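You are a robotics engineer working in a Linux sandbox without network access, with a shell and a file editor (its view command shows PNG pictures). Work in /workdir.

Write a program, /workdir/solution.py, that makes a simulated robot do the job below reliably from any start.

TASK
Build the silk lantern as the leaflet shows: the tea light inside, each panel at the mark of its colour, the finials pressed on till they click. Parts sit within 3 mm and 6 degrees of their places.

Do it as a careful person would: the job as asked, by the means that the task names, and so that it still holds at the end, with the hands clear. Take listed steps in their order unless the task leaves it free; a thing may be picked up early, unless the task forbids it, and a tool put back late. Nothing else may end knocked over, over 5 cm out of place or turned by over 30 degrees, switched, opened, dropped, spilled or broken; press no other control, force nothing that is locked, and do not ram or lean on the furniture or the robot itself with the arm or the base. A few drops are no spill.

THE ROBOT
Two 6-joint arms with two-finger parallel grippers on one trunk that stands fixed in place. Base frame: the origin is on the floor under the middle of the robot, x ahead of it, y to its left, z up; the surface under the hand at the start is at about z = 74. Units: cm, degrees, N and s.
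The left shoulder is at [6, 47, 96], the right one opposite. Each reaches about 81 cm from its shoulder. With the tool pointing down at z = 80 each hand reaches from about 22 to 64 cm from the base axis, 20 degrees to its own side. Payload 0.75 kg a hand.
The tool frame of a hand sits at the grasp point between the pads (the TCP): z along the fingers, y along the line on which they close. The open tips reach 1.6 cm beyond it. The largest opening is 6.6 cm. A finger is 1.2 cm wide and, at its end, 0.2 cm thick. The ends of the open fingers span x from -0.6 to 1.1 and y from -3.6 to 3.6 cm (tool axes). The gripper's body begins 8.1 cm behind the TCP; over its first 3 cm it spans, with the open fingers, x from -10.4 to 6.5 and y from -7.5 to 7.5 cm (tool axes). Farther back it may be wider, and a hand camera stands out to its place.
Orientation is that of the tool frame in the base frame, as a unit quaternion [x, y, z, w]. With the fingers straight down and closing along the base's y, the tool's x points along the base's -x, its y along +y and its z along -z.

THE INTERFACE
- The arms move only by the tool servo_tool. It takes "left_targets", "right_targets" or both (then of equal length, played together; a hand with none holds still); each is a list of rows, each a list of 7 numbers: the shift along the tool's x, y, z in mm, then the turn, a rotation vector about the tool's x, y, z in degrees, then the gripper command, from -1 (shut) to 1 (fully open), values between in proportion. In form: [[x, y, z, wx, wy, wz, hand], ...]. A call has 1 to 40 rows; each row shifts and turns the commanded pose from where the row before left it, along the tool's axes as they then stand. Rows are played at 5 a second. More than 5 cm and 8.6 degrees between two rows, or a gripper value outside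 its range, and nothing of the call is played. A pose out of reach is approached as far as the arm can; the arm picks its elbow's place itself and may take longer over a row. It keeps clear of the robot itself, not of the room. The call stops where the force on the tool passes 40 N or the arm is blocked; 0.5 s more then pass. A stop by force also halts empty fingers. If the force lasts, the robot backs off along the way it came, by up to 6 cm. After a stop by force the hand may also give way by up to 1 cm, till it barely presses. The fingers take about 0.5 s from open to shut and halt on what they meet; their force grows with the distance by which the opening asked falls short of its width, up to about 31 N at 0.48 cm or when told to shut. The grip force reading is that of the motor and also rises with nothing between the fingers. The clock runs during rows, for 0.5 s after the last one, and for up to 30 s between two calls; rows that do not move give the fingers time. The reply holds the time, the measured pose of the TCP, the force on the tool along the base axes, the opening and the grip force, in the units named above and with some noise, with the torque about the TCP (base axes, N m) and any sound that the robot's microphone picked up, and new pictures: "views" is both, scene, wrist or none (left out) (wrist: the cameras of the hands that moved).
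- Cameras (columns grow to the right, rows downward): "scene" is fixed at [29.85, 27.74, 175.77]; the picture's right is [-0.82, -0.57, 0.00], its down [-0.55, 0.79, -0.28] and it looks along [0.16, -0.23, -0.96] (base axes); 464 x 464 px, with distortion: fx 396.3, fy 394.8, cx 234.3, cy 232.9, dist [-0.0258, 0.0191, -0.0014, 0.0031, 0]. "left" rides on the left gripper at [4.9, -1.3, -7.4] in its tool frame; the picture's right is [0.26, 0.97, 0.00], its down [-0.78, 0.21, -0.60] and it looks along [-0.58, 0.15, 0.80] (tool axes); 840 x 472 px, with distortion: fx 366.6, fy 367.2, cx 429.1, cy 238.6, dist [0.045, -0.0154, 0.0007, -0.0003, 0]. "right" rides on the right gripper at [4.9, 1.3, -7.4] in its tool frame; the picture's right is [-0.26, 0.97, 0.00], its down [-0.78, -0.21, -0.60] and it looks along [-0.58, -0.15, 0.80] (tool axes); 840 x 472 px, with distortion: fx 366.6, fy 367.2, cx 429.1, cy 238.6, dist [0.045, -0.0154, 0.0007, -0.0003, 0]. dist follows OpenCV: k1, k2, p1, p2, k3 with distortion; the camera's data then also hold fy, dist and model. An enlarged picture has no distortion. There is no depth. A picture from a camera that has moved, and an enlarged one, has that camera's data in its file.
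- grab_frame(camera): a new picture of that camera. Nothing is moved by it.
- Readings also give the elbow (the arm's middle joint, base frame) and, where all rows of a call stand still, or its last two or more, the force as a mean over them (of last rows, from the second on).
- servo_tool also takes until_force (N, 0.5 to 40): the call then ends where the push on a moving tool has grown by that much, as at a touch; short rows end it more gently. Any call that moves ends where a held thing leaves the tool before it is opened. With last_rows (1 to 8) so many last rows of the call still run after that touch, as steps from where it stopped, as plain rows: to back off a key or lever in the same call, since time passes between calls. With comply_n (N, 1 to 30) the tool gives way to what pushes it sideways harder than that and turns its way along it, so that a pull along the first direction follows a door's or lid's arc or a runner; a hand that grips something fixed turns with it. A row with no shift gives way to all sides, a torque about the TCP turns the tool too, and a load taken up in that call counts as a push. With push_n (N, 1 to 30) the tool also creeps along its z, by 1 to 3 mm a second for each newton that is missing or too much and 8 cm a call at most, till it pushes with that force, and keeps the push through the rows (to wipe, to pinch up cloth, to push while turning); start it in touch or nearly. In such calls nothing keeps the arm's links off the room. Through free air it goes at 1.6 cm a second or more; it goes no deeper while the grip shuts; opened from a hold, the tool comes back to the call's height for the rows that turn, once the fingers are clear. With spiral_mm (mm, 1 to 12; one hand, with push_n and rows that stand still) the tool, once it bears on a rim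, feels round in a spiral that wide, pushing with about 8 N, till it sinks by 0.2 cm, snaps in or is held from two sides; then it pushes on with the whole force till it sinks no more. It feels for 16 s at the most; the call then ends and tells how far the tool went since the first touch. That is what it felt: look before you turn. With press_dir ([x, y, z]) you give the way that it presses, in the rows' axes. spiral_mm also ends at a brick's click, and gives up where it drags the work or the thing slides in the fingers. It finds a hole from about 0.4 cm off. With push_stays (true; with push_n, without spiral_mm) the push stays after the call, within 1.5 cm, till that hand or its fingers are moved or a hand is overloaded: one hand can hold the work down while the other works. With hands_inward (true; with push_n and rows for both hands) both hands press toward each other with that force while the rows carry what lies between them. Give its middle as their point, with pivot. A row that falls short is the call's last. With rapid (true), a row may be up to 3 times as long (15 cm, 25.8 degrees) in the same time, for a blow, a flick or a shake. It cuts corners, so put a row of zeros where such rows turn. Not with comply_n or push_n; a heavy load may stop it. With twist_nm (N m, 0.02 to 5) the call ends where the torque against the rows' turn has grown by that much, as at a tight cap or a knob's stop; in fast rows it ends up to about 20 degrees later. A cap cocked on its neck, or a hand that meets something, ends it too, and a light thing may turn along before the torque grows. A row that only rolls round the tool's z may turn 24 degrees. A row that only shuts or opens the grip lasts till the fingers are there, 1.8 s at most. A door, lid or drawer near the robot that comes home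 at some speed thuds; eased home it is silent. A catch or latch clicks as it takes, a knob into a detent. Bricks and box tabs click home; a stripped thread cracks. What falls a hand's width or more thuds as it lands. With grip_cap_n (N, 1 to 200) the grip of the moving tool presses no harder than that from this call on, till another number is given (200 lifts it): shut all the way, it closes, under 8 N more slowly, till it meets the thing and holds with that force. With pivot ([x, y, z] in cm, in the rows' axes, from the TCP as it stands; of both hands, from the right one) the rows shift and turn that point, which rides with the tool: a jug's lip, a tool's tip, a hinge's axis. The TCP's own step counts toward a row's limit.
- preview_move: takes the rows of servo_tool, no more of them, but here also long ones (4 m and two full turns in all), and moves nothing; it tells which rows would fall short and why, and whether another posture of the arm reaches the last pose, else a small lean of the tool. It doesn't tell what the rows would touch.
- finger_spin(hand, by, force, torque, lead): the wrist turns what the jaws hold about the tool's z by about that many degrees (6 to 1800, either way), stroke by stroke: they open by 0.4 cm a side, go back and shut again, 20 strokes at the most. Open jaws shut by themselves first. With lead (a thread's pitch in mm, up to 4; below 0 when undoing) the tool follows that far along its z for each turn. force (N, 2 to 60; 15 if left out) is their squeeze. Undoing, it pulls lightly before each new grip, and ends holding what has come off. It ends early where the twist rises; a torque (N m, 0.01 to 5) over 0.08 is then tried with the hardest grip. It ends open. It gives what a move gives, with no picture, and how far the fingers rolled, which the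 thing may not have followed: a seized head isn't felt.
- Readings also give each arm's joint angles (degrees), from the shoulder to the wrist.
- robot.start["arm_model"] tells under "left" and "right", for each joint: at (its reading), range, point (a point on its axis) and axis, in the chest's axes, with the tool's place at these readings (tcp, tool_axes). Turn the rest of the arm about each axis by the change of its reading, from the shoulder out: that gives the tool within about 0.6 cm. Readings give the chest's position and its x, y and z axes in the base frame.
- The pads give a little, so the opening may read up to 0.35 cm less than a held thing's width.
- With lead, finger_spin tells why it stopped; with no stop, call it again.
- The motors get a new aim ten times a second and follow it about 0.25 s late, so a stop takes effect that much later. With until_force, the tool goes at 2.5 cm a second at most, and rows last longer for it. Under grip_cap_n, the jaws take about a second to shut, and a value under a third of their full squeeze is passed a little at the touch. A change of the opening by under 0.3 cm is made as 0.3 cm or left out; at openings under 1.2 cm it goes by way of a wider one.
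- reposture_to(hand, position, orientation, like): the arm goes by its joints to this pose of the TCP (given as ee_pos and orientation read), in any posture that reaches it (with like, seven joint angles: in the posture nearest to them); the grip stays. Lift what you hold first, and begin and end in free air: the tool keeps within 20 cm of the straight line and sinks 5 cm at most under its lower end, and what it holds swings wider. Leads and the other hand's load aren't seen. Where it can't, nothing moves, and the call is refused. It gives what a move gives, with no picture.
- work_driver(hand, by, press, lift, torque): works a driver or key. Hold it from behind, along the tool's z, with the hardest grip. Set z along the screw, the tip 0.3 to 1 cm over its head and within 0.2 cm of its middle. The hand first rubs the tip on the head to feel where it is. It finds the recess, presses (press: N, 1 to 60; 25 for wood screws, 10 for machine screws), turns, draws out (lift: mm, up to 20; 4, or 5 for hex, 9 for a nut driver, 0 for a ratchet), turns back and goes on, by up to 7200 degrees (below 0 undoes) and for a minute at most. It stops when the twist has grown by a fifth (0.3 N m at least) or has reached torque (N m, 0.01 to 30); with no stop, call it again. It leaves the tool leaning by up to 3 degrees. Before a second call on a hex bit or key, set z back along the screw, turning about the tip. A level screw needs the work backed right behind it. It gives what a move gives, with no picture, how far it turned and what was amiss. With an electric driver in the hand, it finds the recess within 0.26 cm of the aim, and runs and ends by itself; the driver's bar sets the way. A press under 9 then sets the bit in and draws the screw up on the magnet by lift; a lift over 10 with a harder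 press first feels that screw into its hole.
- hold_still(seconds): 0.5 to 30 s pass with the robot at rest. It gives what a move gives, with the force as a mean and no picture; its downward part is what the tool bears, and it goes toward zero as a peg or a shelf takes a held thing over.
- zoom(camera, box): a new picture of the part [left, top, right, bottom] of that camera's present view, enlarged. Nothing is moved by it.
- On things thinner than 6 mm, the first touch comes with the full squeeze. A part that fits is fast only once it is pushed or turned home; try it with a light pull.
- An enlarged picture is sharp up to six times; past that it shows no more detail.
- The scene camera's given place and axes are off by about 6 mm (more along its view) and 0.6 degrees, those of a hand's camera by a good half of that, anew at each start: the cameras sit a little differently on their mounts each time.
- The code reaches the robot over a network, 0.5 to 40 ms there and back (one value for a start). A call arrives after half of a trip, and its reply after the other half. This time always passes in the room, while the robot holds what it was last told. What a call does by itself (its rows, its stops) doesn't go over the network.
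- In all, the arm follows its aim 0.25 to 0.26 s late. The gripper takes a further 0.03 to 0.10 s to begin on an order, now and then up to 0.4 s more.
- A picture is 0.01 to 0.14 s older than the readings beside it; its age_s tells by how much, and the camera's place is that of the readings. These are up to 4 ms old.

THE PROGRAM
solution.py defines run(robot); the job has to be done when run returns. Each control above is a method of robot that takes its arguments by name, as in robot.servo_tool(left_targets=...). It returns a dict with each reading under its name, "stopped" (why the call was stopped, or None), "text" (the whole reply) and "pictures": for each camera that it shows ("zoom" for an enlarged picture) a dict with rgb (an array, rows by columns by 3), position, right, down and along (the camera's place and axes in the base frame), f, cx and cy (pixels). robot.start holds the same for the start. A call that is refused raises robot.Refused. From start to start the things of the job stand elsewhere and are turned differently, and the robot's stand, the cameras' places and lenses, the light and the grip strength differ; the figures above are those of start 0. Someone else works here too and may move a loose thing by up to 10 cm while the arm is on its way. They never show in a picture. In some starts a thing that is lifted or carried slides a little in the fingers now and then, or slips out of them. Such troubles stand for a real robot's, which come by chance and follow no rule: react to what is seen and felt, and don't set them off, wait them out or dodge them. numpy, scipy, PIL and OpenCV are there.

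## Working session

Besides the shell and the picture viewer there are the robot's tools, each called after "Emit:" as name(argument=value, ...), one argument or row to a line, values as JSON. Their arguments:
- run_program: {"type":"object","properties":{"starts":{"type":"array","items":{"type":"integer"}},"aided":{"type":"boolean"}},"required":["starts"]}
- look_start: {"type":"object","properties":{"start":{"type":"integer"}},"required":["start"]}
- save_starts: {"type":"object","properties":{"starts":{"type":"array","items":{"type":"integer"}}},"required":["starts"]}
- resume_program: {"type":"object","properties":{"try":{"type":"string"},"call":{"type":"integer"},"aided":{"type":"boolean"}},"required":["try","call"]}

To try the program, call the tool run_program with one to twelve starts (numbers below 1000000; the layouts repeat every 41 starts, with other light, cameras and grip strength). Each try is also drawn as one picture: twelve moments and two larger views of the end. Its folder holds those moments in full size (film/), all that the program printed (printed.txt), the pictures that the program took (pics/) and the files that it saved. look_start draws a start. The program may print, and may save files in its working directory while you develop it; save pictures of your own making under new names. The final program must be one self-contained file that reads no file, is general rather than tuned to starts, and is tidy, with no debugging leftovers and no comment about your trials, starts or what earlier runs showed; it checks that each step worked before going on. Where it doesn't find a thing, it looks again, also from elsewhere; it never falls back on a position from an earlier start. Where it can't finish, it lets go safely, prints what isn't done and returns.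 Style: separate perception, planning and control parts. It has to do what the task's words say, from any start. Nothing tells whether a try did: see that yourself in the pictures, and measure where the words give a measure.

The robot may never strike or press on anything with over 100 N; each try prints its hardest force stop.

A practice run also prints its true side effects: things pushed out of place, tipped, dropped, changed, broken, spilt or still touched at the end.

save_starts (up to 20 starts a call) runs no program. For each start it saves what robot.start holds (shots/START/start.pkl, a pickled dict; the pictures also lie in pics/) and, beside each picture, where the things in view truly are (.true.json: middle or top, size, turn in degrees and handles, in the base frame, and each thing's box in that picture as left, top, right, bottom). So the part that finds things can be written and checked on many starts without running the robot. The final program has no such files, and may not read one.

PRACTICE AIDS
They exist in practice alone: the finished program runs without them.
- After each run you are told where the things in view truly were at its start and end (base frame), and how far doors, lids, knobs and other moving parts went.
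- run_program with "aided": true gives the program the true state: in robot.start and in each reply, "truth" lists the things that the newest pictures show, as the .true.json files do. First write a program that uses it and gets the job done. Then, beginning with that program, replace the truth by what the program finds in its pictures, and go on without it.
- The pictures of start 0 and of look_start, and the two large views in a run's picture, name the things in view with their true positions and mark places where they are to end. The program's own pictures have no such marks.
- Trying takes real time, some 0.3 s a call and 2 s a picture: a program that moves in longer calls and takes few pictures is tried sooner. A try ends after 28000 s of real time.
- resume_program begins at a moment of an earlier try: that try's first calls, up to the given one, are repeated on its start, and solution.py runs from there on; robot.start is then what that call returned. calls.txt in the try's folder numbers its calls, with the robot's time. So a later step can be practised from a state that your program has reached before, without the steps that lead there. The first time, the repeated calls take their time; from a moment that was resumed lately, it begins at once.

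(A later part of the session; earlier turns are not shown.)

```bash
cd /workdir; cat src/h_task.py
```

```text
# =============================================================================
# Task
# =============================================================================

class Builder:
    """Does the job. What is to be done next always follows from what is known of the scene."""

    def __init__(self, robot):
        self.scene = Scene(robot.start)
        self.eyes = Eyes(self.scene)
        self.planner = Planner(self.scene, self.eyes)
        self.arms = {limb: Arm(robot, self.scene, limb) for limb in self.scene.limbs.values()}
        self.views, self.watched_from, self.parked, self.sited, self.rack_moves = [], [], set(), {}, 0
        for limb, arm in self.arms.items():
            self.eyes.view(limb, robot.start["pictures"][limb.name])
        for arm in self.arms.values():
            arm.synchronise()

    def note(self, *words):
        pass

    # ---- Moving and looking ---------------------------------------------------------------------

    def other(self, limb):
        return next(each for each in self.arms if each is not limb)

    def apart(self, limb, goal):
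        """Whether the other hand is well off to its own side of a pose."""
        return (goal - self.other(limb).tool.pose())[1, 3] * limb.kinematics.side > 22

    def go(self, limb, goal, watched=False):
        """Takes a hand to a pose by a clear way, once the other hand is aside."""
        other = self.other(limb)
        if not (watched or self.apart(limb, goal)):
            self.park(other)
        self.parked.discard(limb)
        self.arms[limb].travel(self.planner.route(limb, goal, limb.gap))

    def park(self, limb):
        if limb not in self.parked:
            aside = pose_of((30, 44 * limb.kinematics.side, 102), DOWN)
            self.arms[limb].travel(self.planner.route(limb, aside, limb.gap))
            self.parked.add(limb)

    def snap(self, limb):
        self.views = [*self.views[-11:], self.eyes.view(limb, self.arms[limb].picture())]
        return self.views[-1]

    def look(self, limbs, *things):
        """Refines the poses of things from new pictures; one that is not there is forgotten."""
        views = [self.snap(limb) for limb in limbs]
        verdicts = [[self.eyes.track(view, thing) for thing in things] for view in views]
        for thing, seen in zip(things, zip(*verdicts)):
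            if False in seen and True not in seen and not thing.settled:
                if self.scene.holder(thing):
                    thing.loosen(3 * thing.slack)
                    raise Trouble(f"the {thing.name} has moved in the fingers")
                thing.forget()
                self.views = views
                raise Trouble(f"the {thing.name} is not where it was")

    def look_at(self, limb, points, weights):
        """Takes a picture of the weighted points from a new side, and tells how well each was seen."""
        tool = self.planner.viewpoint(limb, points, weights, self.views)[0]
        self.arms[limb].grip(Gripper.OPEN)
        with suppress(Trouble):
            self.go(limb, tool)
        self.snap(limb)
        return self.planner.sight(limb, tool[None], points)[0]

    def search(self, things, rounds):
        """Looks around until all of these things are found, or for so many rounds."""
        points = table_grid(2., TABLE + 3).reshape(-1, 3)
        prior = np.exp(-((points[:, 0] - 46) / 22) ** 4 - ((points[:, 1] + 2) / 44) ** 4)
        unseen, hunches = np.ones(len(points)), []
        for attempt in range(rounds):
            missing = [thing for thing in things if not thing.known]
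            if not missing:
                break
            interest = prior * (1 - .9 * self.eyes.bare_table()[::4, ::4].ravel())
            for hunch in hunches:
                interest += 10 * np.exp(-(norm((points - hunch)[:, :2], axis=1) / 2.5) ** 2) / np.sqrt(unseen + .01)
            for place in [thing.last_seen for thing in missing if thing.last_seen is not None]:
                interest += 10 * np.exp(-(norm((points - place)[:, :2], axis=1) / (8 + 3 * attempt)) ** 2)
            limbs = sorted(self.scene.free_limbs(), key=lambda limb: limb in self.parked)
            for limb in limbs:
                own = interest / (1 + np.exp(-(points[:, 1] * limb.kinematics.side + 6) / 4))
                if len(limbs) == 1 or own @ unseen > .3 * interest @ unseen:
                    for _ in range(4 if len(missing) > 8 else 2):
                        unseen *= 1 - .65 * self.look_at(limb, points, own * unseen)
            hunches = []
            for shape in dict.fromkeys(thing.shape for thing in missing):
                hunches += self.eyes.find([thing for thing in missing if thing.shape is shape], self.views)
            self.note("search", attempt, [thing.name for thing in things if not thing.known], np.round(hunches))

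    def study(self, thing):
        """Finds a small part anew from near by, since from afar it is not plain how it lies."""
        centre, views = thing.centre(), []
        limb = min(self.scene.free_limbs(), key=lambda limb: norm(limb.kinematics.shoulder - centre))
        thing.forget()
        eyes = [centre + 50 * EZ]
        for _ in range(3):
            stand = self.planner.outlook(limb, centre + .8 * np.eye(3), eyes, (17, 20, 24, 29), (45, 58, 71))
            if stand is not None:
                eyes.append((stand @ limb.camera.local)[:3, 3])
                self.arms[limb].grip(Gripper.OPEN)
                with suppress(Trouble):
                    self.go(limb, stand)
                    views.append(self.snap(limb))
        self.eyes.find([thing], views or self.views, thorough=True)
        thing.studied = thing.known
        self.note("STUDY", thing.name, centre, thing.known, thing.centre(), tilt_of(thing.pose()) / DEG, [(round(float(t.score), 2), round(tilt_of(t.pose) / DEG)) for t in self.eyes.trials[1][:5]], [(t["centre"], t["tilt"]) for t in truth_of(thing.name) if norm(t["centre"][:2] - centre[:2]) < 3][:1])

    # ---- Taking and letting go ------------------------------------------------------------------

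    @contextmanager
    def closing_in(self, thing, limb, hold, opening):
        """Brings a hand to a pose at a thing, looking on the way. If the block fails, the hand draws back."""
        arm, planned = self.arms[limb], thing.pose() @ hold
        self.planner.shun(planned)
        arm.grip(opening)
        self.go(limb, backed(planned, HOVER))
        try:
            for rise in (2., .7):
                self.look([limb], thing)
                drift = step_between(planned, thing.pose() @ hold)
                self.note("drift", drift[:3].round(2), (drift[3:] / DEG).round(1))
                if norm(drift[:3]) > 1.2 or norm(drift[3:]) > 12 * DEG:
                    raise Trouble(f"the {thing.name} lies otherwise than it seemed")
                if not arm.glide(limb.above(thing.pose() @ hold, rise), carry_on=rise < 1):
                    raise Trouble("the hand met something")
            arm.reach(thing.pose() @ hold)
            yield
        except Trouble:
            arm.grip(opening)
            arm.glide(backed(planned, HOVER))
            raise
        self.planner.setbacks.pop()

    def seize(self, thing, leg):
        limb, handling = leg.limb, HANDLING[thing.kind]
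        with self.closing_in(thing, limb, leg.variant @ leg.grasp, handling.opening):
            self.arms[limb].grip(0, grip_cap_n=handling.squeeze)
            self.note("gap", limb.gap)
            if not -.5 < limb.gap - handling.width < .35:
                thing.loosen(thing.slack)
                raise Trouble(f"the fingers missed the {thing.name}")

    def let_go(self, limb, opening):
        arm = self.arms[limb]
        arm.grip(opening)
        arm.glide(backed(limb.tool.pose(), HOVER), speed=6)
        self.views = []

    def take(self, thing, leg):
        """Lifts a part clear of where it lies. The fingers square it up as they shut."""
        limb, lift = leg.limb, self.planner.lift(thing)
        self.seize(thing, leg)
        thing.origin = thing.origin if thing.parent else thing.pose()
        local = inverse(limb.tool.pose()) @ thing.pose() @ leg.variant
        pads = pose_of((Gripper.PAD_MIDDLE, 0, Gripper.TIP - .7))
        squared = inverse(leg.grasp)
        error = step_between(pads, local @ inverse(squared) @ pads)
        self.note("held", np.r_[error[:3] * 10, error[3:] / DEG].round(1))
        local = nudged(pads, error * (1, 0, 1, 0, 1, 0)) @ inverse(pads) @ squared
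        offset = (local - pads)[:3, 3]
        thing.put(limb.tool, local, doubt((.1, .03, .1), (1, 2, 1), offset), doubt((.3, .03, .4), (2, 8, 2), offset))
        self.views = []
        self.arms[limb].glide(raised(limb.tool.pose(), lift + .5), speed=3)
        self.check_hold(thing, limb)

    def check_hold(self, thing, limb):
        if limb.gap < max(HANDLING[thing.kind].width - .5, .1):
            thing.forget()
            self.views = []
            raise Trouble(f"the {thing.name} has slipped out of the fingers")

    def drag(self, thing, leg, moves):
        """Takes hold of a thing and draws it over the table, with the other hand out of the way."""
        limb, arm = leg.limb, self.arms[leg.limb]
        self.park(self.other(limb))
        self.seize(thing, leg)
        end, tools = moves[-1] @ limb.tool.pose(), raised(moves[[0, *range(len(moves)), -1]] @ limb.tool.pose(), .3)
        path = limb.joints_for(np.array([between(a, b, part) for a, b in zip(tools, tools[1:]) for part in (.5, 1)]))
        if not np.isnan(path).any() and arm.follow(path):
            arm.glide(end)

    def slide_base(self, leg, moves):
        base, limb = self.scene.base, leg.limb
        self.drag(base, leg, moves)
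        offset = (leg.target - limb.tool.pose())[:3, 3] * (1, 1, 0)
        base.put(None, leg.target, doubt((.5, .5, .02), (.1, .1, 8), offset), base.slack)
        self.let_go(limb, Gripper.OPEN)
        self.look([limb], base)
        self.note("slid", step_between(leg.target, base.pose()))

    def move_rack(self, handle, leg, moves):
        panels = self.planner.racked()[0]
        self.rack_moves += 1
        self.note("DRAW", handle.name, moves[-1][:3, 3])
        self.drag(handle, leg, moves)
        for panel in panels:
            panel.local = moves[-1] @ panel.local
            panel.loosen(panel.slack)
        self.let_go(leg.limb, HANDLING["panel"].opening)
        self.look([leg.limb], *panels)

    def site_base(self, kind):
        """Slides the base to where the arms reach it well in this step, unless it stands there already."""
        base = self.scene.base
        if kind not in self.sited or norm(step_between(self.sited[kind], base.pose()) * (1, 1, 1, 10, 10, 10)) > 2.5:
            jobs = [(thing, seat, 1 if thing.kind == kind else .5) for things in self.to_do()
                    for thing, seat in zip(things, self.seats(things)) if thing.known]
            for _ in range(2):
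                plan = self.planner.sliding(jobs)
                if not plan:
                    break
                self.note("slide", plan[0].limb.name, plan[0].target[:2, 3], yaw_of(plan[0].target) / DEG, plan[0].cost)
                self.slide_base(*plan)
            self.sited = {kind: base.pose()}

    def set_down(self, thing, leg):
        """Puts a held part on the table."""
        limb, arm = leg.limb, self.arms[leg.limb]
        self.go(limb, limb.above(leg.target @ inverse(thing.local), APPROACH))
        self.check_hold(thing, limb)
        self.look([limb], thing)
        arm.hover(thing, leg.target, APPROACH, .8)
        arm.reach(raised(leg.target, .1) @ inverse(thing.local))
        arm.stroke((thing.pose() - leg.target)[2, 3] + .3)
        thing.put(None, nudged(leg.target, step_between(leg.target, thing.pose()) * (1, 1, 0, 0, 0, 1)),
                  doubt((.2, .2, .1), (.2, .2, 3)), doubt((.4, .4, .1), (.2, .2, 5)))
        thing.studied = leg.target[2, 2] > .75
        self.let_go(limb, HANDLING[thing.kind].opening)

    def put_back(self, limb):
        """Puts what a hand holds on the table, or a panel back in the rack."""
        for _ in range(4):
            with suppress(Trouble):
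                for thing in self.scene.held(limb):
                    places = [thing.origin] if thing.kind == "panel" else self.planner.stops(thing)
                    self.set_down(thing, self.planner.carrying(thing, places))

    # ---- Putting in -----------------------------------------------------------------------------

    def neighbours(self, thing, seat):
        """The posts between which a panel goes, or the frame onto which a finial goes."""
        near = {"panel": self.scene.posts, "finial": [self.scene.frame]}.get(thing.kind, ())
        return [each for each in near if self.scene.is_seated(each) and norm((each.local - seat)[:2, 3]) < 8]

    def mouth(self, thing, seat):
        """The pose at which a part first meets the lantern."""
        pose, posts = raised(self.scene.base.pose() @ seat, HANDLING[thing.kind].entry), self.neighbours(thing, seat)
        if len(posts) < 2:
            return pose
        grooves = [carry(inverse(pose) @ post.pose(), [carry(quarter, (.9, 0, POST_HEIGHT * (post.pose()[2, 2] > 0)))
                                                       for quarter in QUARTERS]) for post in posts]
        a, b = (points[norm(points, axis=1).argmin()] for points in grooves)
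        return pose @ flat_pose(*(a + b)[:2] / 2, 0, np.arctan((a - b)[1] / (a - b)[0]))

    def watch(self, thing, limbs, seat):
        """Measures a held part against its seat."""
        self.check_hold(thing, limbs[-1])
        self.look(limbs, self.scene.base, *self.neighbours(thing, seat), thing)

    def jostle(self, thing, seat):
        """After a touch, the lantern and the part in the fingers may lie a little otherwise."""
        self.scene.base.loosen(doubt((.08, .08, 0), (0, 0, .5)))
        for neighbour in self.neighbours(thing, seat):
            neighbour.loosen(.05 * neighbour.slack)
        thing.loosen(.05 * thing.slack)

    def post_watch(self, thing, limb, seat):
        """Sets the free hand where its camera sees a part go in from a new side, if that can be done."""
        watcher, mouth = self.other(limb), self.mouth(thing, seat)
        tools = [raised(mouth, height) @ inverse(thing.local) for height in (0, 5, -HANDLING[thing.kind].entry)]
        rim = thing.shape.point[thing.shape.point[:, 2] < 2.5]
        stand = None if thing.kind == "light" else self.planner.outlook(
            watcher, carry(raised(mouth, 1.), rim[::len(rim) // 20]),
            [(tools[0] @ limb.camera.local)[:3, 3], *self.watched_from[-3:]],
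            (19, 24, 30), (25, 38, 50), [(Gripper.boxes(limb.gap), tool) for tool in tools])
        if stand is None:
            self.park(watcher)
            return []
        self.note("watch", stand[:3, 3], stand[:3, 2])
        self.watched_from.append((stand @ watcher.camera.local)[:3, 3])
        if norm(stand - watcher.tool.pose()) > 1e-6:
            self.arms[watcher].grip(Gripper.OPEN)
            self.go(watcher, stand)
        return [watcher]

    def thread(self, thing, limbs, seat, by_feel):
        """One attempt to start a held part on its rods, in its grooves or in its recess."""
        arm, handling = self.arms[limbs[-1]], HANDLING[thing.kind]
        arm.hover(thing, self.mouth(thing, seat), 1.3)
        self.watch(thing, limbs, seat)
        mouth = self.mouth(thing, seat)
        left = arm.home_in(thing, mouth, handling.play)
        free = arm.limb.force[2]
        for depth in (left + .15, .2, .2, .2, .2):
            arm.stroke(depth)
            error, resisted = step_between(mouth, thing.pose()), arm.limb.force[2] > free + 4.5
            self.note("thread", np.r_[error[:3] * 10, error[3:] / DEG].round(1), arm.limb.force, free)
            if resisted or error[2] < -.28:
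                break
        self.jostle(thing, seat)
        depth = min(.9, handling.entry - .1)
        if error[2] < (-.38 if resisted else -.28):
            arm.stroke(max(depth + error[2], .05))
        elif by_feel:
            arm.feel_around()
            self.jostle(thing, seat)
        else:
            return False
        self.watch(thing, limbs, seat)
        error = step_between(self.mouth(thing, seat), thing.pose())
        self.note("entered", np.r_[error[:3] * 10, error[3:] / DEG].round(1), arm.limb.force)
        upright = norm(error[3:5]) < max(3 * DEG, .27 / thing.shape.radius)
        return error[2] < -.55 * depth and norm(error[:2]) < .3 and upright

    def lower(self, thing, limbs, seat):
        """Lowers a started part onto its seat, and tells whether it has got there."""
        arm, entry = self.arms[limbs[-1]], HANDLING[thing.kind].entry
        for _ in range(3):
            goal = raised(self.mouth(thing, seat), -entry)
            height = (thing.pose() - goal)[2, 3]
            for k, rest in enumerate(np.linspace(height, .5, 1 + int((height + .5) / 1.8))[1:]):
                arm.glide(raised(goal, rest) @ inverse(thing.local), speed=3, carry_on=k > 0, until_force=25)
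                error = step_between(raised(goal, rest), thing.pose())
                self.note("down", np.r_[error[:3] * 10, error[3:] / DEG].round(1), arm.limb.force)
                if error[2] > .8:
                    break
            free = arm.limb.force[2]
            for _ in range(6):
                height = (thing.pose() - goal)[2, 3]
                if height < -.15 or arm.limb.force[2] > free + 6:
                    break
                arm.stroke(np.clip(height, .2, .5))
            self.jostle(thing, seat)
            self.watch(thing, limbs, seat)
            error = step_between(self.scene.base.pose() @ seat, thing.pose())
            self.note("lowered", np.r_[error[:3] * 10, error[3:] / DEG].round(1), arm.limb.force)
            if error[2] < (.55 if thing.kind == "finial" else .2):
                return True
            arm.ease_off()
        return False

    def insert(self, thing, limbs, seat, by_feel):
        """One attempt to bring a held part onto its seat. If it fails, the part is lifted clear again."""
        arm, seated = self.arms[limbs[-1]], False
        self.scene.clicked = False
        try:
            seated = self.thread(thing, limbs, seat, by_feel) and self.lower(thing, limbs, seat)
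            if seated and thing.kind == "finial":
                arm.press(22, 16)
            elif seated:
                arm.ease_off()
        except Trouble:
            if not self.scene.clicked:
                raise
        finally:
            if not (seated or self.scene.clicked):
                depth = (self.mouth(thing, seat) - thing.pose())[2, 3]
                arm.glide(raised(arm.limb.tool.pose(), depth + APPROACH), speed=3)
        return seated or self.scene.clicked

    def put_in(self, thing, limb, seat):
        """Takes a held part to its seat and lets go of it there."""
        handling = HANDLING[thing.kind]
        self.planner.shun(self.scene.base.pose() @ seat @ inverse(thing.local))
        for _ in range(3):
            limbs = [*self.post_watch(thing, limb, seat), limb]
            for height in dict.fromkeys(np.round((self.planner.headroom(thing) - handling.entry, APPROACH), 1)):
                self.go(limb, limb.above(self.mouth(thing, seat) @ inverse(thing.local), height), watched=True)
                self.watch(thing, limbs, seat)
            if any(self.insert(thing, limbs, seat, attempt > 0 and thing.kind != "panel") for attempt in range(3)):
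                break
        else:
            raise Trouble(f"the {thing.name} does not go in")
        self.planner.setbacks.pop()
        self.watched_from = []
        thing.insertions += 1
        self.jostle(thing, seat)
        self.eyes.seat(thing, seat)
        self.let_go(limb, handling.opening)
        thing.clicked, thing.settled = self.scene.clicked, self.scene.clicked or thing.insertions > 2
        self.look(limbs, self.scene.base, *self.neighbours(thing, seat), thing)
        self.note("RESULT", self.scene.clicked, thing.name, np.array(self.scene.offset(thing, seat)) / (.1, .1, DEG), [(t["centre"], t["yaw"], t["tilt"]) for t in truth_of(thing.name) if norm(t["centre"][:2] - thing.centre()[:2]) < 3][:1])

    def press_home(self, finial):
        """Presses on the top of a finial with the shut finger tips till it clicks."""
        limb, hold = self.planner.pressing(finial)
        arm = self.arms[limb]
        self.scene.clicked = False
        finial.presses += 1
        try:
            with self.closing_in(finial, limb, hold, 0):
                arm.press(22 + 2 * finial.presses, 30)
                self.jostle(finial, finial.local)
                self.note("PRESSED", self.scene.clicked, limb.name, tilt_of(hold) / DEG)
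                if not self.scene.clicked:
                    raise Trouble("the finial has not clicked")
            self.let_go(limb, 0)
        finally:
            finial.clicked, finial.settled = self.scene.clicked, self.scene.clicked or finial.settled

    # ---- The leaflet ----------------------------------------------------------------------------

    def regroup(self):
        """Gets ready to slide the base to another place. A panel stays in the hand, as it may jam in the rack."""
        self.sited = {}
        self.planner.bad_sites.append(self.scene.base.pose())
        for thing in filter(self.scene.holder, self.scene.things):
            if thing.kind != "panel":
                self.put_back(self.scene.holder(thing))
        self.inspect()

    def advance(self, things, seat):
        """Carries one of several like parts to a seat, or to a stop on the way there."""
        scene, plans = self.scene, []
        for thing in [thing for thing in things if thing.parent] or things:
            with suppress(Trouble):
                plans.append((self.planner.carrying(thing, [scene.base.pose() @ seat]), thing))
        if not plans:
            self.regroup()
            raise Trouble(f"no way to bring a {things[0].name} to its place")
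        leg, thing = min(plans, key=lambda plan: plan[0].cost)
        self.note("PLAN", thing.name, thing.centre(), leg.limb.name, "tilt", np.arcsin(leg.grasp[0, 2]) / -DEG, leg.grasp[:3, 3], leg.goal, leg.cost)
        if not scene.holder(thing):
            self.take(thing, leg)
            leg = self.planner.carrying(thing, [scene.base.pose() @ seat])
        if leg.goal is None:
            self.set_down(thing, leg)
        else:
            self.put_in(thing, leg.limb, inverse(scene.base.pose()) @ leg.target)

    def to_do(self):
        """The parts that are not in place, step by step as the leaflet names them."""
        loose = [thing for thing in self.scene.things if not self.scene.is_seated(thing)
                 or thing.kind == "finial" and not thing.clicked and thing.presses < 3]
        return [step for kind in STEPS[1:] if (step := [thing for thing in loose if thing.kind == kind])]

    def seats(self, things):
        """The seats for some like parts: a panel's is at its mark, and of the others the farthest come first."""
        scene, kind = self.scene, things[0].kind
        if kind != "panel":
            return sorted(scene.free_seats(kind), key=lambda seat: -(scene.base.pose() @ seat)[:2, 3] @ (1, 1))
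        colours = self.eyes.mark_colours()
        return [SEATS[kind][colours.index(panel.name.split()[0])] for panel in things if colours]

    def step(self, things):
        """Does the next bit of a step of the leaflet."""
        scene, kind = self.scene, things[0].kind
        for thing in scene.things:
            thing.settled |= STEPS.index(thing.kind) < STEPS.index(kind) and scene.is_seated(thing)
        holding = [thing for thing in things if scene.holder(thing)]
        for thing in holding:
            self.check_hold(thing, scene.holder(thing))
        self.search([scene.base] + ([] if holding else things), 4)
        if kind == "finial" and scene.base.known and not holding and any(map(scene.is_seated, things)):
            return self.press_home(next(filter(scene.is_seated, things)))
        things = [thing for thing in things if thing.known and not scene.is_seated(thing)]
        if not (scene.base.known and things):
            raise Trouble(f"the {kind if scene.base.known else 'base'} is not to be found")
        if kind == "panel":
            racked, _, drawn = self.planner.racked()
            things = [panel for panel in things if panel.parent][:1] or [racked[-1 if drawn > 2 else 0]]
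        if not self.seats(things):
            self.inspect()
            raise Trouble("the colours of the marks are in doubt")
        drawing = not holding and self.rack_moves < 6 and self.planner.drawing()
        if drawing and kind == "panel":
            return self.move_rack(*drawing)
        self.site_base(kind)
        for thing in things:
            if thing.shape.round and not thing.studied and not holding:
                return self.study(thing)
        return self.advance(things, self.seats(things)[0])

    def inspect(self):
        """Looks the lantern over from both sides."""
        scene = self.scene
        points = carry(scene.base.pose(), [seat[:3, 3] for kind in ("panel", "finial") for seat in SEATS[kind]])
        for limb in self.scene.free_limbs():
            self.look_at(limb, points, np.ones(len(points)))
            for thing in (scene.base, *filter(scene.is_seated, scene.things)):
                self.eyes.track(self.views[-1], thing)

    def build(self):
        """Works till all is in place or too much has gone wrong."""
        scene, troubles = self.scene, 0
        with suppress(Trouble):
            self.search([scene.base, scene.frame, *scene.panels.values(), scene.light, *scene.posts, *scene.finials], 4)
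        for _ in range(90):
            self.note("CHECKPOINT")
            if not self.to_do() or troubles > 14:
                break
            before = sum(map(len, self.to_do()))
            try:
                self.step(self.to_do()[0])
                if not self.to_do():
                    self.inspect()
            except (Trouble, np.linalg.LinAlgError) as trouble:
                print(f"Trouble: {trouble}")
                self.note("TROUBLE", trouble)
                troubles += 1
            if sum(map(len, self.to_do())) < before:
                troubles, self.planner.bad_sites = 0, []

    def empty_hand(self, limb):
        """Puts back what a hand holds. If need be it is lowered where it is."""
        self.put_back(limb)
        for thing in self.scene.held(limb):
            height = carry(thing.pose(), thing.shape.point)[:, 2].min() - TABLE
            self.arms[limb].glide(raised(limb.tool.pose(), -height), speed=2, until_force=12)
            thing.forget()
            self.let_go(limb, HANDLING[thing.kind].opening)

    def finish(self):
        """Lets go of what is still held, takes the hands away and tells what is not done."""
        for action, limb in itertools.product((self.empty_hand, self.park), self.arms):
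            with suppress(Trouble):
                action(limb)
        left = [f"{thing.name} ({'no click heard' if self.scene.is_seated(thing) else 'not in place'})"
                for thing in self.scene.things if thing is not self.scene.base
                and not (self.scene.is_seated(thing) and (thing.clicked or thing.kind != "finial"))]
        print("Not done: " + ", ".join(left) if left else "The lantern is built.")


def run(robot):
    builder = Builder(robot)
    try:
        builder.build()
    except Exception as error:
        print(f"Giving up: {error!r}")
    builder.finish()
```

```bash
cd /workdir; cat src/a_geometry.py src/d_scene.py
```

```text
"""Builds the silk lantern: tea light, four posts, four panels, top frame, four finials.

The parts of the program:
  geometry    poses and the kinematics of the arms
  shapes      models of the parts and of the hand
  perception  fits the models to the hand cameras' pictures; a Kalman filter holds
              the poses of all things together with the errors of the arms' readings
  planning    grasps, resting places and paths that are in reach and clear
  control     moves the arms and makes up for the friction of their joints
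  task        the steps of the leaflet, each one checked before the next

Lengths are in cm and angles in radians. A pose is a 4 x 4 matrix.
"""
import itertools
from collections import namedtuple
from contextlib import contextmanager, suppress

import cv2
import numpy as np
from scipy.ndimage import gaussian_filter1d
from scipy.spatial.transform import Rotation

# =============================================================================
# Geometry
# =============================================================================

DEG = np.pi / 180
EX, EY, EZ = np.eye(3)
norm = np.linalg.norm


def turn(rotvec):
    return cv2.Rodrigues(np.asarray(rotvec, float))[0]


def rotvec(rotation):
    return Rotation.from_matrix(rotation).as_rotvec()


def pose_of(position=(0, 0, 0), rotation=None):
    pose = np.eye(4)
    pose[:3, 3] = position
    if rotation is not None:
        pose[:3, :3] = rotation
    return pose


def spin(axis, angle):
    return pose_of(rotation=turn(axis * angle))


def flat_pose(x, y, z, yaw):
    return pose_of((x, y, z), turn(EZ * yaw))


def inverse(pose):
    rotation = pose[:3, :3].T
    return pose_of(-rotation @ pose[:3, 3], rotation)


def carry(pose, points):
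    return np.asarray(points) @ pose[:3, :3].T + pose[:3, 3]


def shifted(pose, shift):
    return pose_of(pose[:3, 3] + shift, pose[:3, :3])


def nudged(pose, step):
    """The pose shifted by step[:3] and turned by step[3:] about its own origin."""
    return pose_of(pose[:3, 3] + step[:3], turn(step[3:]) @ pose[:3, :3])


def step_between(start, end):
    return np.r_[end[:3, 3] - start[:3, 3], rotvec(end[:3, :3] @ start[:3, :3].T)]


def lever(offset):
    """Maps a step at one point of a body to the step at the point `offset` further on."""
    x, y, z = offset
    matrix = np.eye(6)
    matrix[:3, 3:] = [[0, z, -y], [-z, 0, x], [y, -x, 0]]
    return matrix


def both_axes(rotation):
    return np.kron(np.eye(2), rotation)


def yaw_of(pose):
    return np.arctan2(pose[1, 0], pose[0, 0])


def wrapped(angle, period=2 * np.pi):
    return (angle + period / 2) % period - period / 2


def between(start, end, part):
    return nudged(start, part * step_between(start, end))


class Kinematics:
    """One arm: waist, shoulder, elbow, forearm roll, wrist pitch and wrist roll."""

    AXES = np.array([EZ, EY, EY, EZ, EY, EZ])
    LINKS = np.array([[0, 0, 0], [6, 0, 30], [0, 0, 30], [0, 0, 0], [0, 0, 20], [0, 0, 0.]])
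    LOW = np.array([-170, -95, 26, -170, 14, -165]) * DEG
    HIGH = np.array([170, 68.5, 150, 170, 120, 165]) * DEG
    SPAN = 60.1

    def __init__(self, name):
        self.side = 1 if name == "left" else -1
        self.shoulder = np.array([6, 47 * self.side, 96.])
        self.signs = np.array([-self.side, 1, 1, -self.side, 1, -self.side])

    def from_readings(self, degrees):
        return np.delete(degrees, 2) * self.signs * DEG

    def to_readings(self, joints):
        return np.insert(joints * self.signs / DEG, 2, 0)

    def chain(self, joints):
        """The tool's pose and its Jacobian."""
        rotation, point, axes, points = np.eye(3), self.shoulder, [], []
        for angle, axis, link in zip(joints, self.AXES, self.LINKS):
            axes.append(rotation @ axis)
            points.append(point)
            rotation = rotation @ turn(axis * angle)
            point = point + rotation @ link
        jacobian = np.c_[np.cross(axes, point - np.array(points)), axes].T
        return pose_of(point, rotation), jacobian

    def tool(self, joints):
        return self.chain(joints)[0]

    def wrist(self, poses):
        """Where the wrist is, seen from the shoulder."""
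        return poses[..., :3, 3] - self.LINKS[4, 2] * poses[..., :3, 2] - self.shoulder

    def solve(self, poses):
        """The joint angles for one or many tool poses; NaN where one is too far away."""
        upper, fore = norm(self.LINKS[1]), norm(self.LINKS[2])
        kink = np.arctan2(self.LINKS[1, 0], self.LINKS[1, 2])
        x, y, z = np.moveaxis(self.wrist(poses), -1, 0)
        cosine = (x * x + y * y + z * z - upper ** 2 - fore ** 2) / (2 * upper * fore)
        waist, bend = np.arctan2(y, x), np.arccos(np.where(np.abs(cosine) <= 1, cosine, np.nan))
        lean = np.arctan2(np.hypot(x, y), z) - np.arctan2(fore * np.sin(bend), upper + fore * cosine)
        cw, sw, cp, sp = np.cos(waist), np.sin(waist), np.cos(lean + bend), np.sin(lean + bend)
        forearm = np.stack([cw * cp, sw * cp, -sp, -sw, cw, 0 * sw, cw * sp, sw * sp, cp], axis=-1)
        m = forearm.reshape(*waist.shape, 3, 3) @ poses[..., :3, :3]
        return np.stack([waist, lean - kink, bend + kink, np.arctan2(m[..., 1, 2], m[..., 0, 2]),
                         np.arccos(np.clip(m[..., 2, 2], -1, 1)),
                         np.arctan2(m[..., 2, 1], -m[..., 2, 0])], axis=-1)

    def margin(self, joints):
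        """How far the joints are inside their working range; negative outside it."""
        return np.nan_to_num(np.minimum(joints - self.LOW, self.HIGH - joints).min(axis=-1), nan=-1.)


def doubt(shift, angle, offset=(0, 0, 0)):
    """The covariance of a pose that lies at `offset` from a point known to so many cm and degrees."""
    root = lever(offset) * np.r_[np.broadcast_to(shift, 3), np.broadcast_to(angle, 3) * DEG]
    return root @ root.T


class Node:
    """A pose that the filter estimates, relative to its parent or else to the robot's base."""

    def __init__(self, scene):
        self.scene, self.parent, self.local = scene, None, np.eye(4)
        self.block = slice(6 * len(scene.nodes), 6 * len(scene.nodes) + 6)
        scene.nodes.append(self)
        scene.covariance = np.pad(scene.covariance, (0, 6))

    def pose(self):
        return self.parent.pose() @ self.local if self.parent else self.local

    def jacobian(self):
        """The step of the pose for a step of the filter's state."""
        if self.parent:
            rotation = self.parent.pose()[:3, :3]
            jacobian = lever(rotation @ self.local[:3, 3]) @ self.parent.jacobian()
        else:
            rotation, jacobian = np.eye(3), np.zeros((6, len(self.scene.covariance)))
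        jacobian[:, self.block] = both_axes(rotation)
        return jacobian

    def correct(self, step):
        self.local = nudged(self.local, step)

    def fade(self, keep):
        self.scene.covariance[self.block] *= keep
        self.scene.covariance[:, self.block] *= keep

    def loosen(self, spread):
        self.scene.covariance[self.block, self.block] += spread

    def reset(self, parent, local, spread):
        self.parent, self.local = parent, local
        self.fade(0)
        self.loosen(spread)


class Thing(Node):
    """A part of the lantern. Its slack is how far it may shift without being lost from sight.

    It is settled once it has clicked home or further parts have been built onto it.
    """

    def __init__(self, scene, name, kind, shape):
        super().__init__(scene)
        self.name, self.kind, self.shape = name, kind, shape
        self.known = self.studied = self.settled = self.clicked = False
        self.slack = self.last_seen = self.seat = self.origin = None
        self.insertions = self.presses = 0

    def put(self, parent, local, spread, slack):
        """Enters a pose. A round thing's turn about its own axis is left alone."""
        keep = np.eye(6)
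        keep[3:, 3:] -= self.shape.round * np.outer(local[:3, 2], local[:3, 2])
        self.reset(parent, local, keep @ spread @ keep)
        self.known, self.slack = True, keep @ slack @ keep

    def forget(self):
        self.known, self.studied, self.last_seen = False, False, self.centre()

    def centre(self):
        return carry(self.pose(), self.shape.middle)


class Limb(Node):
    """An arm's readings and their errors: an offset in each joint, a little flex, the camera's mount."""

    OFFSETS = np.array([1., .7, .7, 2.2, 1.5, 3.]) * DEG
    FLEX = doubt(.08, .2)

    def __init__(self, scene, name, start):
        super().__init__(scene)
        self.name, self.kinematics = name, Kinematics(name)
        self.offsets, self.joints = np.zeros(6), None
        self.loosen(np.diag(self.OFFSETS ** 2))
        self.tool, self.camera, self.fingers = Node(scene), Node(scene), Node(scene)
        self.tool.reset(self, np.eye(4), self.FLEX)
        self.fingers.reset(self.tool, np.eye(4), doubt(.03, .1))
        picture = start["pictures"][name]
        axes = Rotation.from_matrix(np.array([picture[axis] for axis in ("right", "down", "along")]).T)
        mount = inverse(self.read_pose(start)) @ pose_of(picture["position"], axes.as_matrix())
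        self.camera.reset(self.tool, mount, doubt(.35, .3))
        self.read(start)

    def read_pose(self, reply):
        return pose_of(reply[self.name + "_ee_pos"],
                       Rotation.from_quat(reply[self.name + "_orientation"]).as_matrix())

    def read(self, reply):
        """Takes the joint angles from a reply; they and the pose are both rounded, so both are used."""
        rough = self.kinematics.from_readings(reply[self.name + "_joint angles"])
        pose, jacobian = self.kinematics.chain(rough)
        weights = np.diag(doubt(.005, .04)) ** -.5
        self.assume(rough + np.linalg.lstsq(
            np.vstack([jacobian * weights[:, None], np.eye(6) / (.03 * DEG)]),
            np.r_[step_between(pose, self.read_pose(reply)) * weights, np.zeros(6)], rcond=None)[0])
        self.gap = reply[self.name + "_finger_gap"]
        self.force = np.array(reply.get(self.name + "_mean force", reply[self.name + "_wrist_force"]))

    def assume(self, joints):
        """The farther the joints go, the less is known of the flex."""
        if self.joints is not None:
            keep = np.exp(-np.abs(joints - self.joints) @ [1, 1, 1, .5, .5, .3] / (60 * DEG))
            self.tool.local = between(np.eye(4), self.tool.local, keep)
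            self.tool.fade(keep)
            self.tool.loosen(self.FLEX * (1 - keep ** 2))
        self.joints = joints

    def pose(self):
        return self.kinematics.tool(self.joints + self.offsets)

    def jacobian(self):
        jacobian = np.zeros((6, len(self.scene.covariance)))
        jacobian[:, self.block] = self.kinematics.chain(self.joints + self.offsets)[1]
        return jacobian

    def correct(self, step):
        self.offsets = self.offsets + step

    def joints_for(self, poses):
        """The joint readings at which the tool truly has these poses."""
        return self.kinematics.solve(poses @ inverse(self.tool.local)) - self.offsets

    def bearings(self, tool=None):
        """The level directions away from the shoulder and around it at a tool pose, and the distance."""
        away = ((self.tool.pose() if tool is None else tool)[:3, 3] - self.kinematics.shoulder) * (1, 1, 0)
        return away / norm(away), np.cross(EZ, away) / norm(away), norm(away)

    def above(self, tool, height):
        """A pose over another and a little outward, from which shoulder and elbow both go down to it."""
        return shifted(tool, EZ * height + self.bearings(tool)[0] * (.08 + .08 * min(height, 2.5)))

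    def tool_at(self, joints):
        return self.kinematics.tool(joints + self.offsets) @ self.tool.local

    def camera_at(self, joints):
        return self.tool_at(joints) @ self.camera.local


class Scene:
    """A Kalman filter over the errors of both arms and the poses of all things."""

    def __init__(self, start):
        self.nodes, self.covariance, self.clicked = [], np.zeros((0, 0)), False
        self.limbs = {name: Limb(self, name, start) for name in ("left", "right")}
        post, finial = post_shape(), finial_shape()
        self.base = Thing(self, "base", "base", base_shape())
        self.light = Thing(self, "tea light", "light", light_shape())
        self.posts = [Thing(self, "post", "post", post) for _ in range(4)]
        self.panels = {colour: Thing(self, colour + " panel", "panel", panel_shape(colour))
                       for colour in COLOURS}
        self.frame = Thing(self, "top frame", "frame", frame_shape())
        self.finials = [Thing(self, "finial", "finial", finial) for _ in range(4)]
        self.things = [node for node in self.nodes if isinstance(node, Thing)]
        self.rails = []

    def read(self, reply):
        for limb in self.limbs.values():
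            limb.read(reply)
        self.clicked |= any(sound in str(reply.get("heard")) for sound in ("snap", "click"))

    @contextmanager
    def supposing(self):
        """Whatever is learnt within this block is forgotten after it."""
        covariance, states = self.covariance.copy(), [dict(vars(node)) for node in self.nodes]
        yield
        self.covariance = covariance
        for node, state in zip(self.nodes, states):
            vars(node).update(state)

    def known(self):
        return [thing for thing in self.things if thing.known and (thing.parent is not self.base or self.base.known)]

    def held(self, limb):
        return [thing for thing in self.known() if thing.parent is limb.tool]

    def holder(self, thing):
        return next((limb for limb in self.limbs.values() if thing.known and thing.parent is limb.tool), None)

    def free_limbs(self):
        return [limb for limb in self.limbs.values() if not self.held(limb)]

    def offset(self, thing, seat):
        """How far a part on the base is beside a seat, above it and turned against it."""
        steps = np.array([step_between(seat, thing.local @ turned) for turned in thing.shape.symmetries])
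        step = steps[norm(steps[:, 3:], axis=1).argmin()]
        return norm(step[:2]), step[2], norm(step[3:5] if thing.shape.round else step[3:])

    def sits(self, thing, seat):
        """A part that is home is guided from the sides and cannot sink, so its height tells the most."""
        allowed = (2, 2, np.pi) if thing.settled else (.55, .33, 5.5 * DEG)
        return thing.known and thing.parent is self.base and np.all(np.less(self.offset(thing, seat), allowed))

    def is_seated(self, thing):
        return any(self.sits(thing, seat) for seat in SEATS.get(thing.kind, ()))

    def free_seats(self, kind):
        return [seat for seat in SEATS[kind]
                if not any(self.sits(thing, seat) for thing in self.things if thing.kind == kind)]

    def relative(self, camera, node):
        """A node's pose in a camera's frame, and its Jacobian."""
        eye, pose = camera.pose(), node.pose()
        jacobian = node.jacobian() - lever(pose[:3, 3] - eye[:3, 3]) @ camera.jacobian()
        return inverse(eye) @ pose, both_axes(eye[:3, :3].T) @ jacobian

    def expect(self, camera, node):
        pose, jacobian = self.relative(camera, node)
        return pose, jacobian @ self.covariance @ jacobian.T

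    def leeway(self, camera, node, movers):
        """The doubt that is added to a node's pose if some things may have shifted."""
        jacobian = self.relative(camera, node)[1]
        return sum(jacobian[:, each.block] @ each.slack @ jacobian[:, each.block].T for each in movers)

    def surprise(self, camera, node, fit):
        """Chi-square of a fit against what was expected."""
        pose, spread = self.expect(camera, node)
        away = step_between(pose, fit.pose)
        return away @ np.linalg.solve(np.eye(6) + fit.information @ spread, fit.information) @ away

    def absorb(self, camera, node, fit):
        total = np.zeros(len(self.covariance))
        for _ in range(3):
            pose, jacobian = self.relative(camera, node)
            across = self.covariance @ jacobian.T
            gain = across @ np.linalg.inv(np.eye(6) + fit.information @ jacobian @ across)
            step = gain @ (fit.information @ (step_between(pose, fit.pose) + jacobian @ total) + fit.pull)
            for each in self.nodes:
                each.correct((step - total)[each.block])
            total = step
        self.covariance -= gain @ fit.information @ across.T
        self.covariance = (self.covariance + self.covariance.T) / 2

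    def solids(self, but=()):
        """The boxes and poses of all known things and of both hands. A settled part is taken to be on its seat."""
        solids = [(thing.shape.boxes, self.base.pose() @ thing.seat if thing.settled else thing.pose())
                  for thing in self.known() if thing not in but]
        solids += [(RAILS.boxes, pose) for pose in self.rails]
        return solids + [(Gripper.boxes(limb.gap), limb.tool.pose())
                         for limb in self.limbs.values() if limb not in but]

    def resting_solids(self):
        """The same without the hands and what they hold."""
        return self.solids(but=(*self.limbs.values(), *filter(self.holder, self.things)))
```

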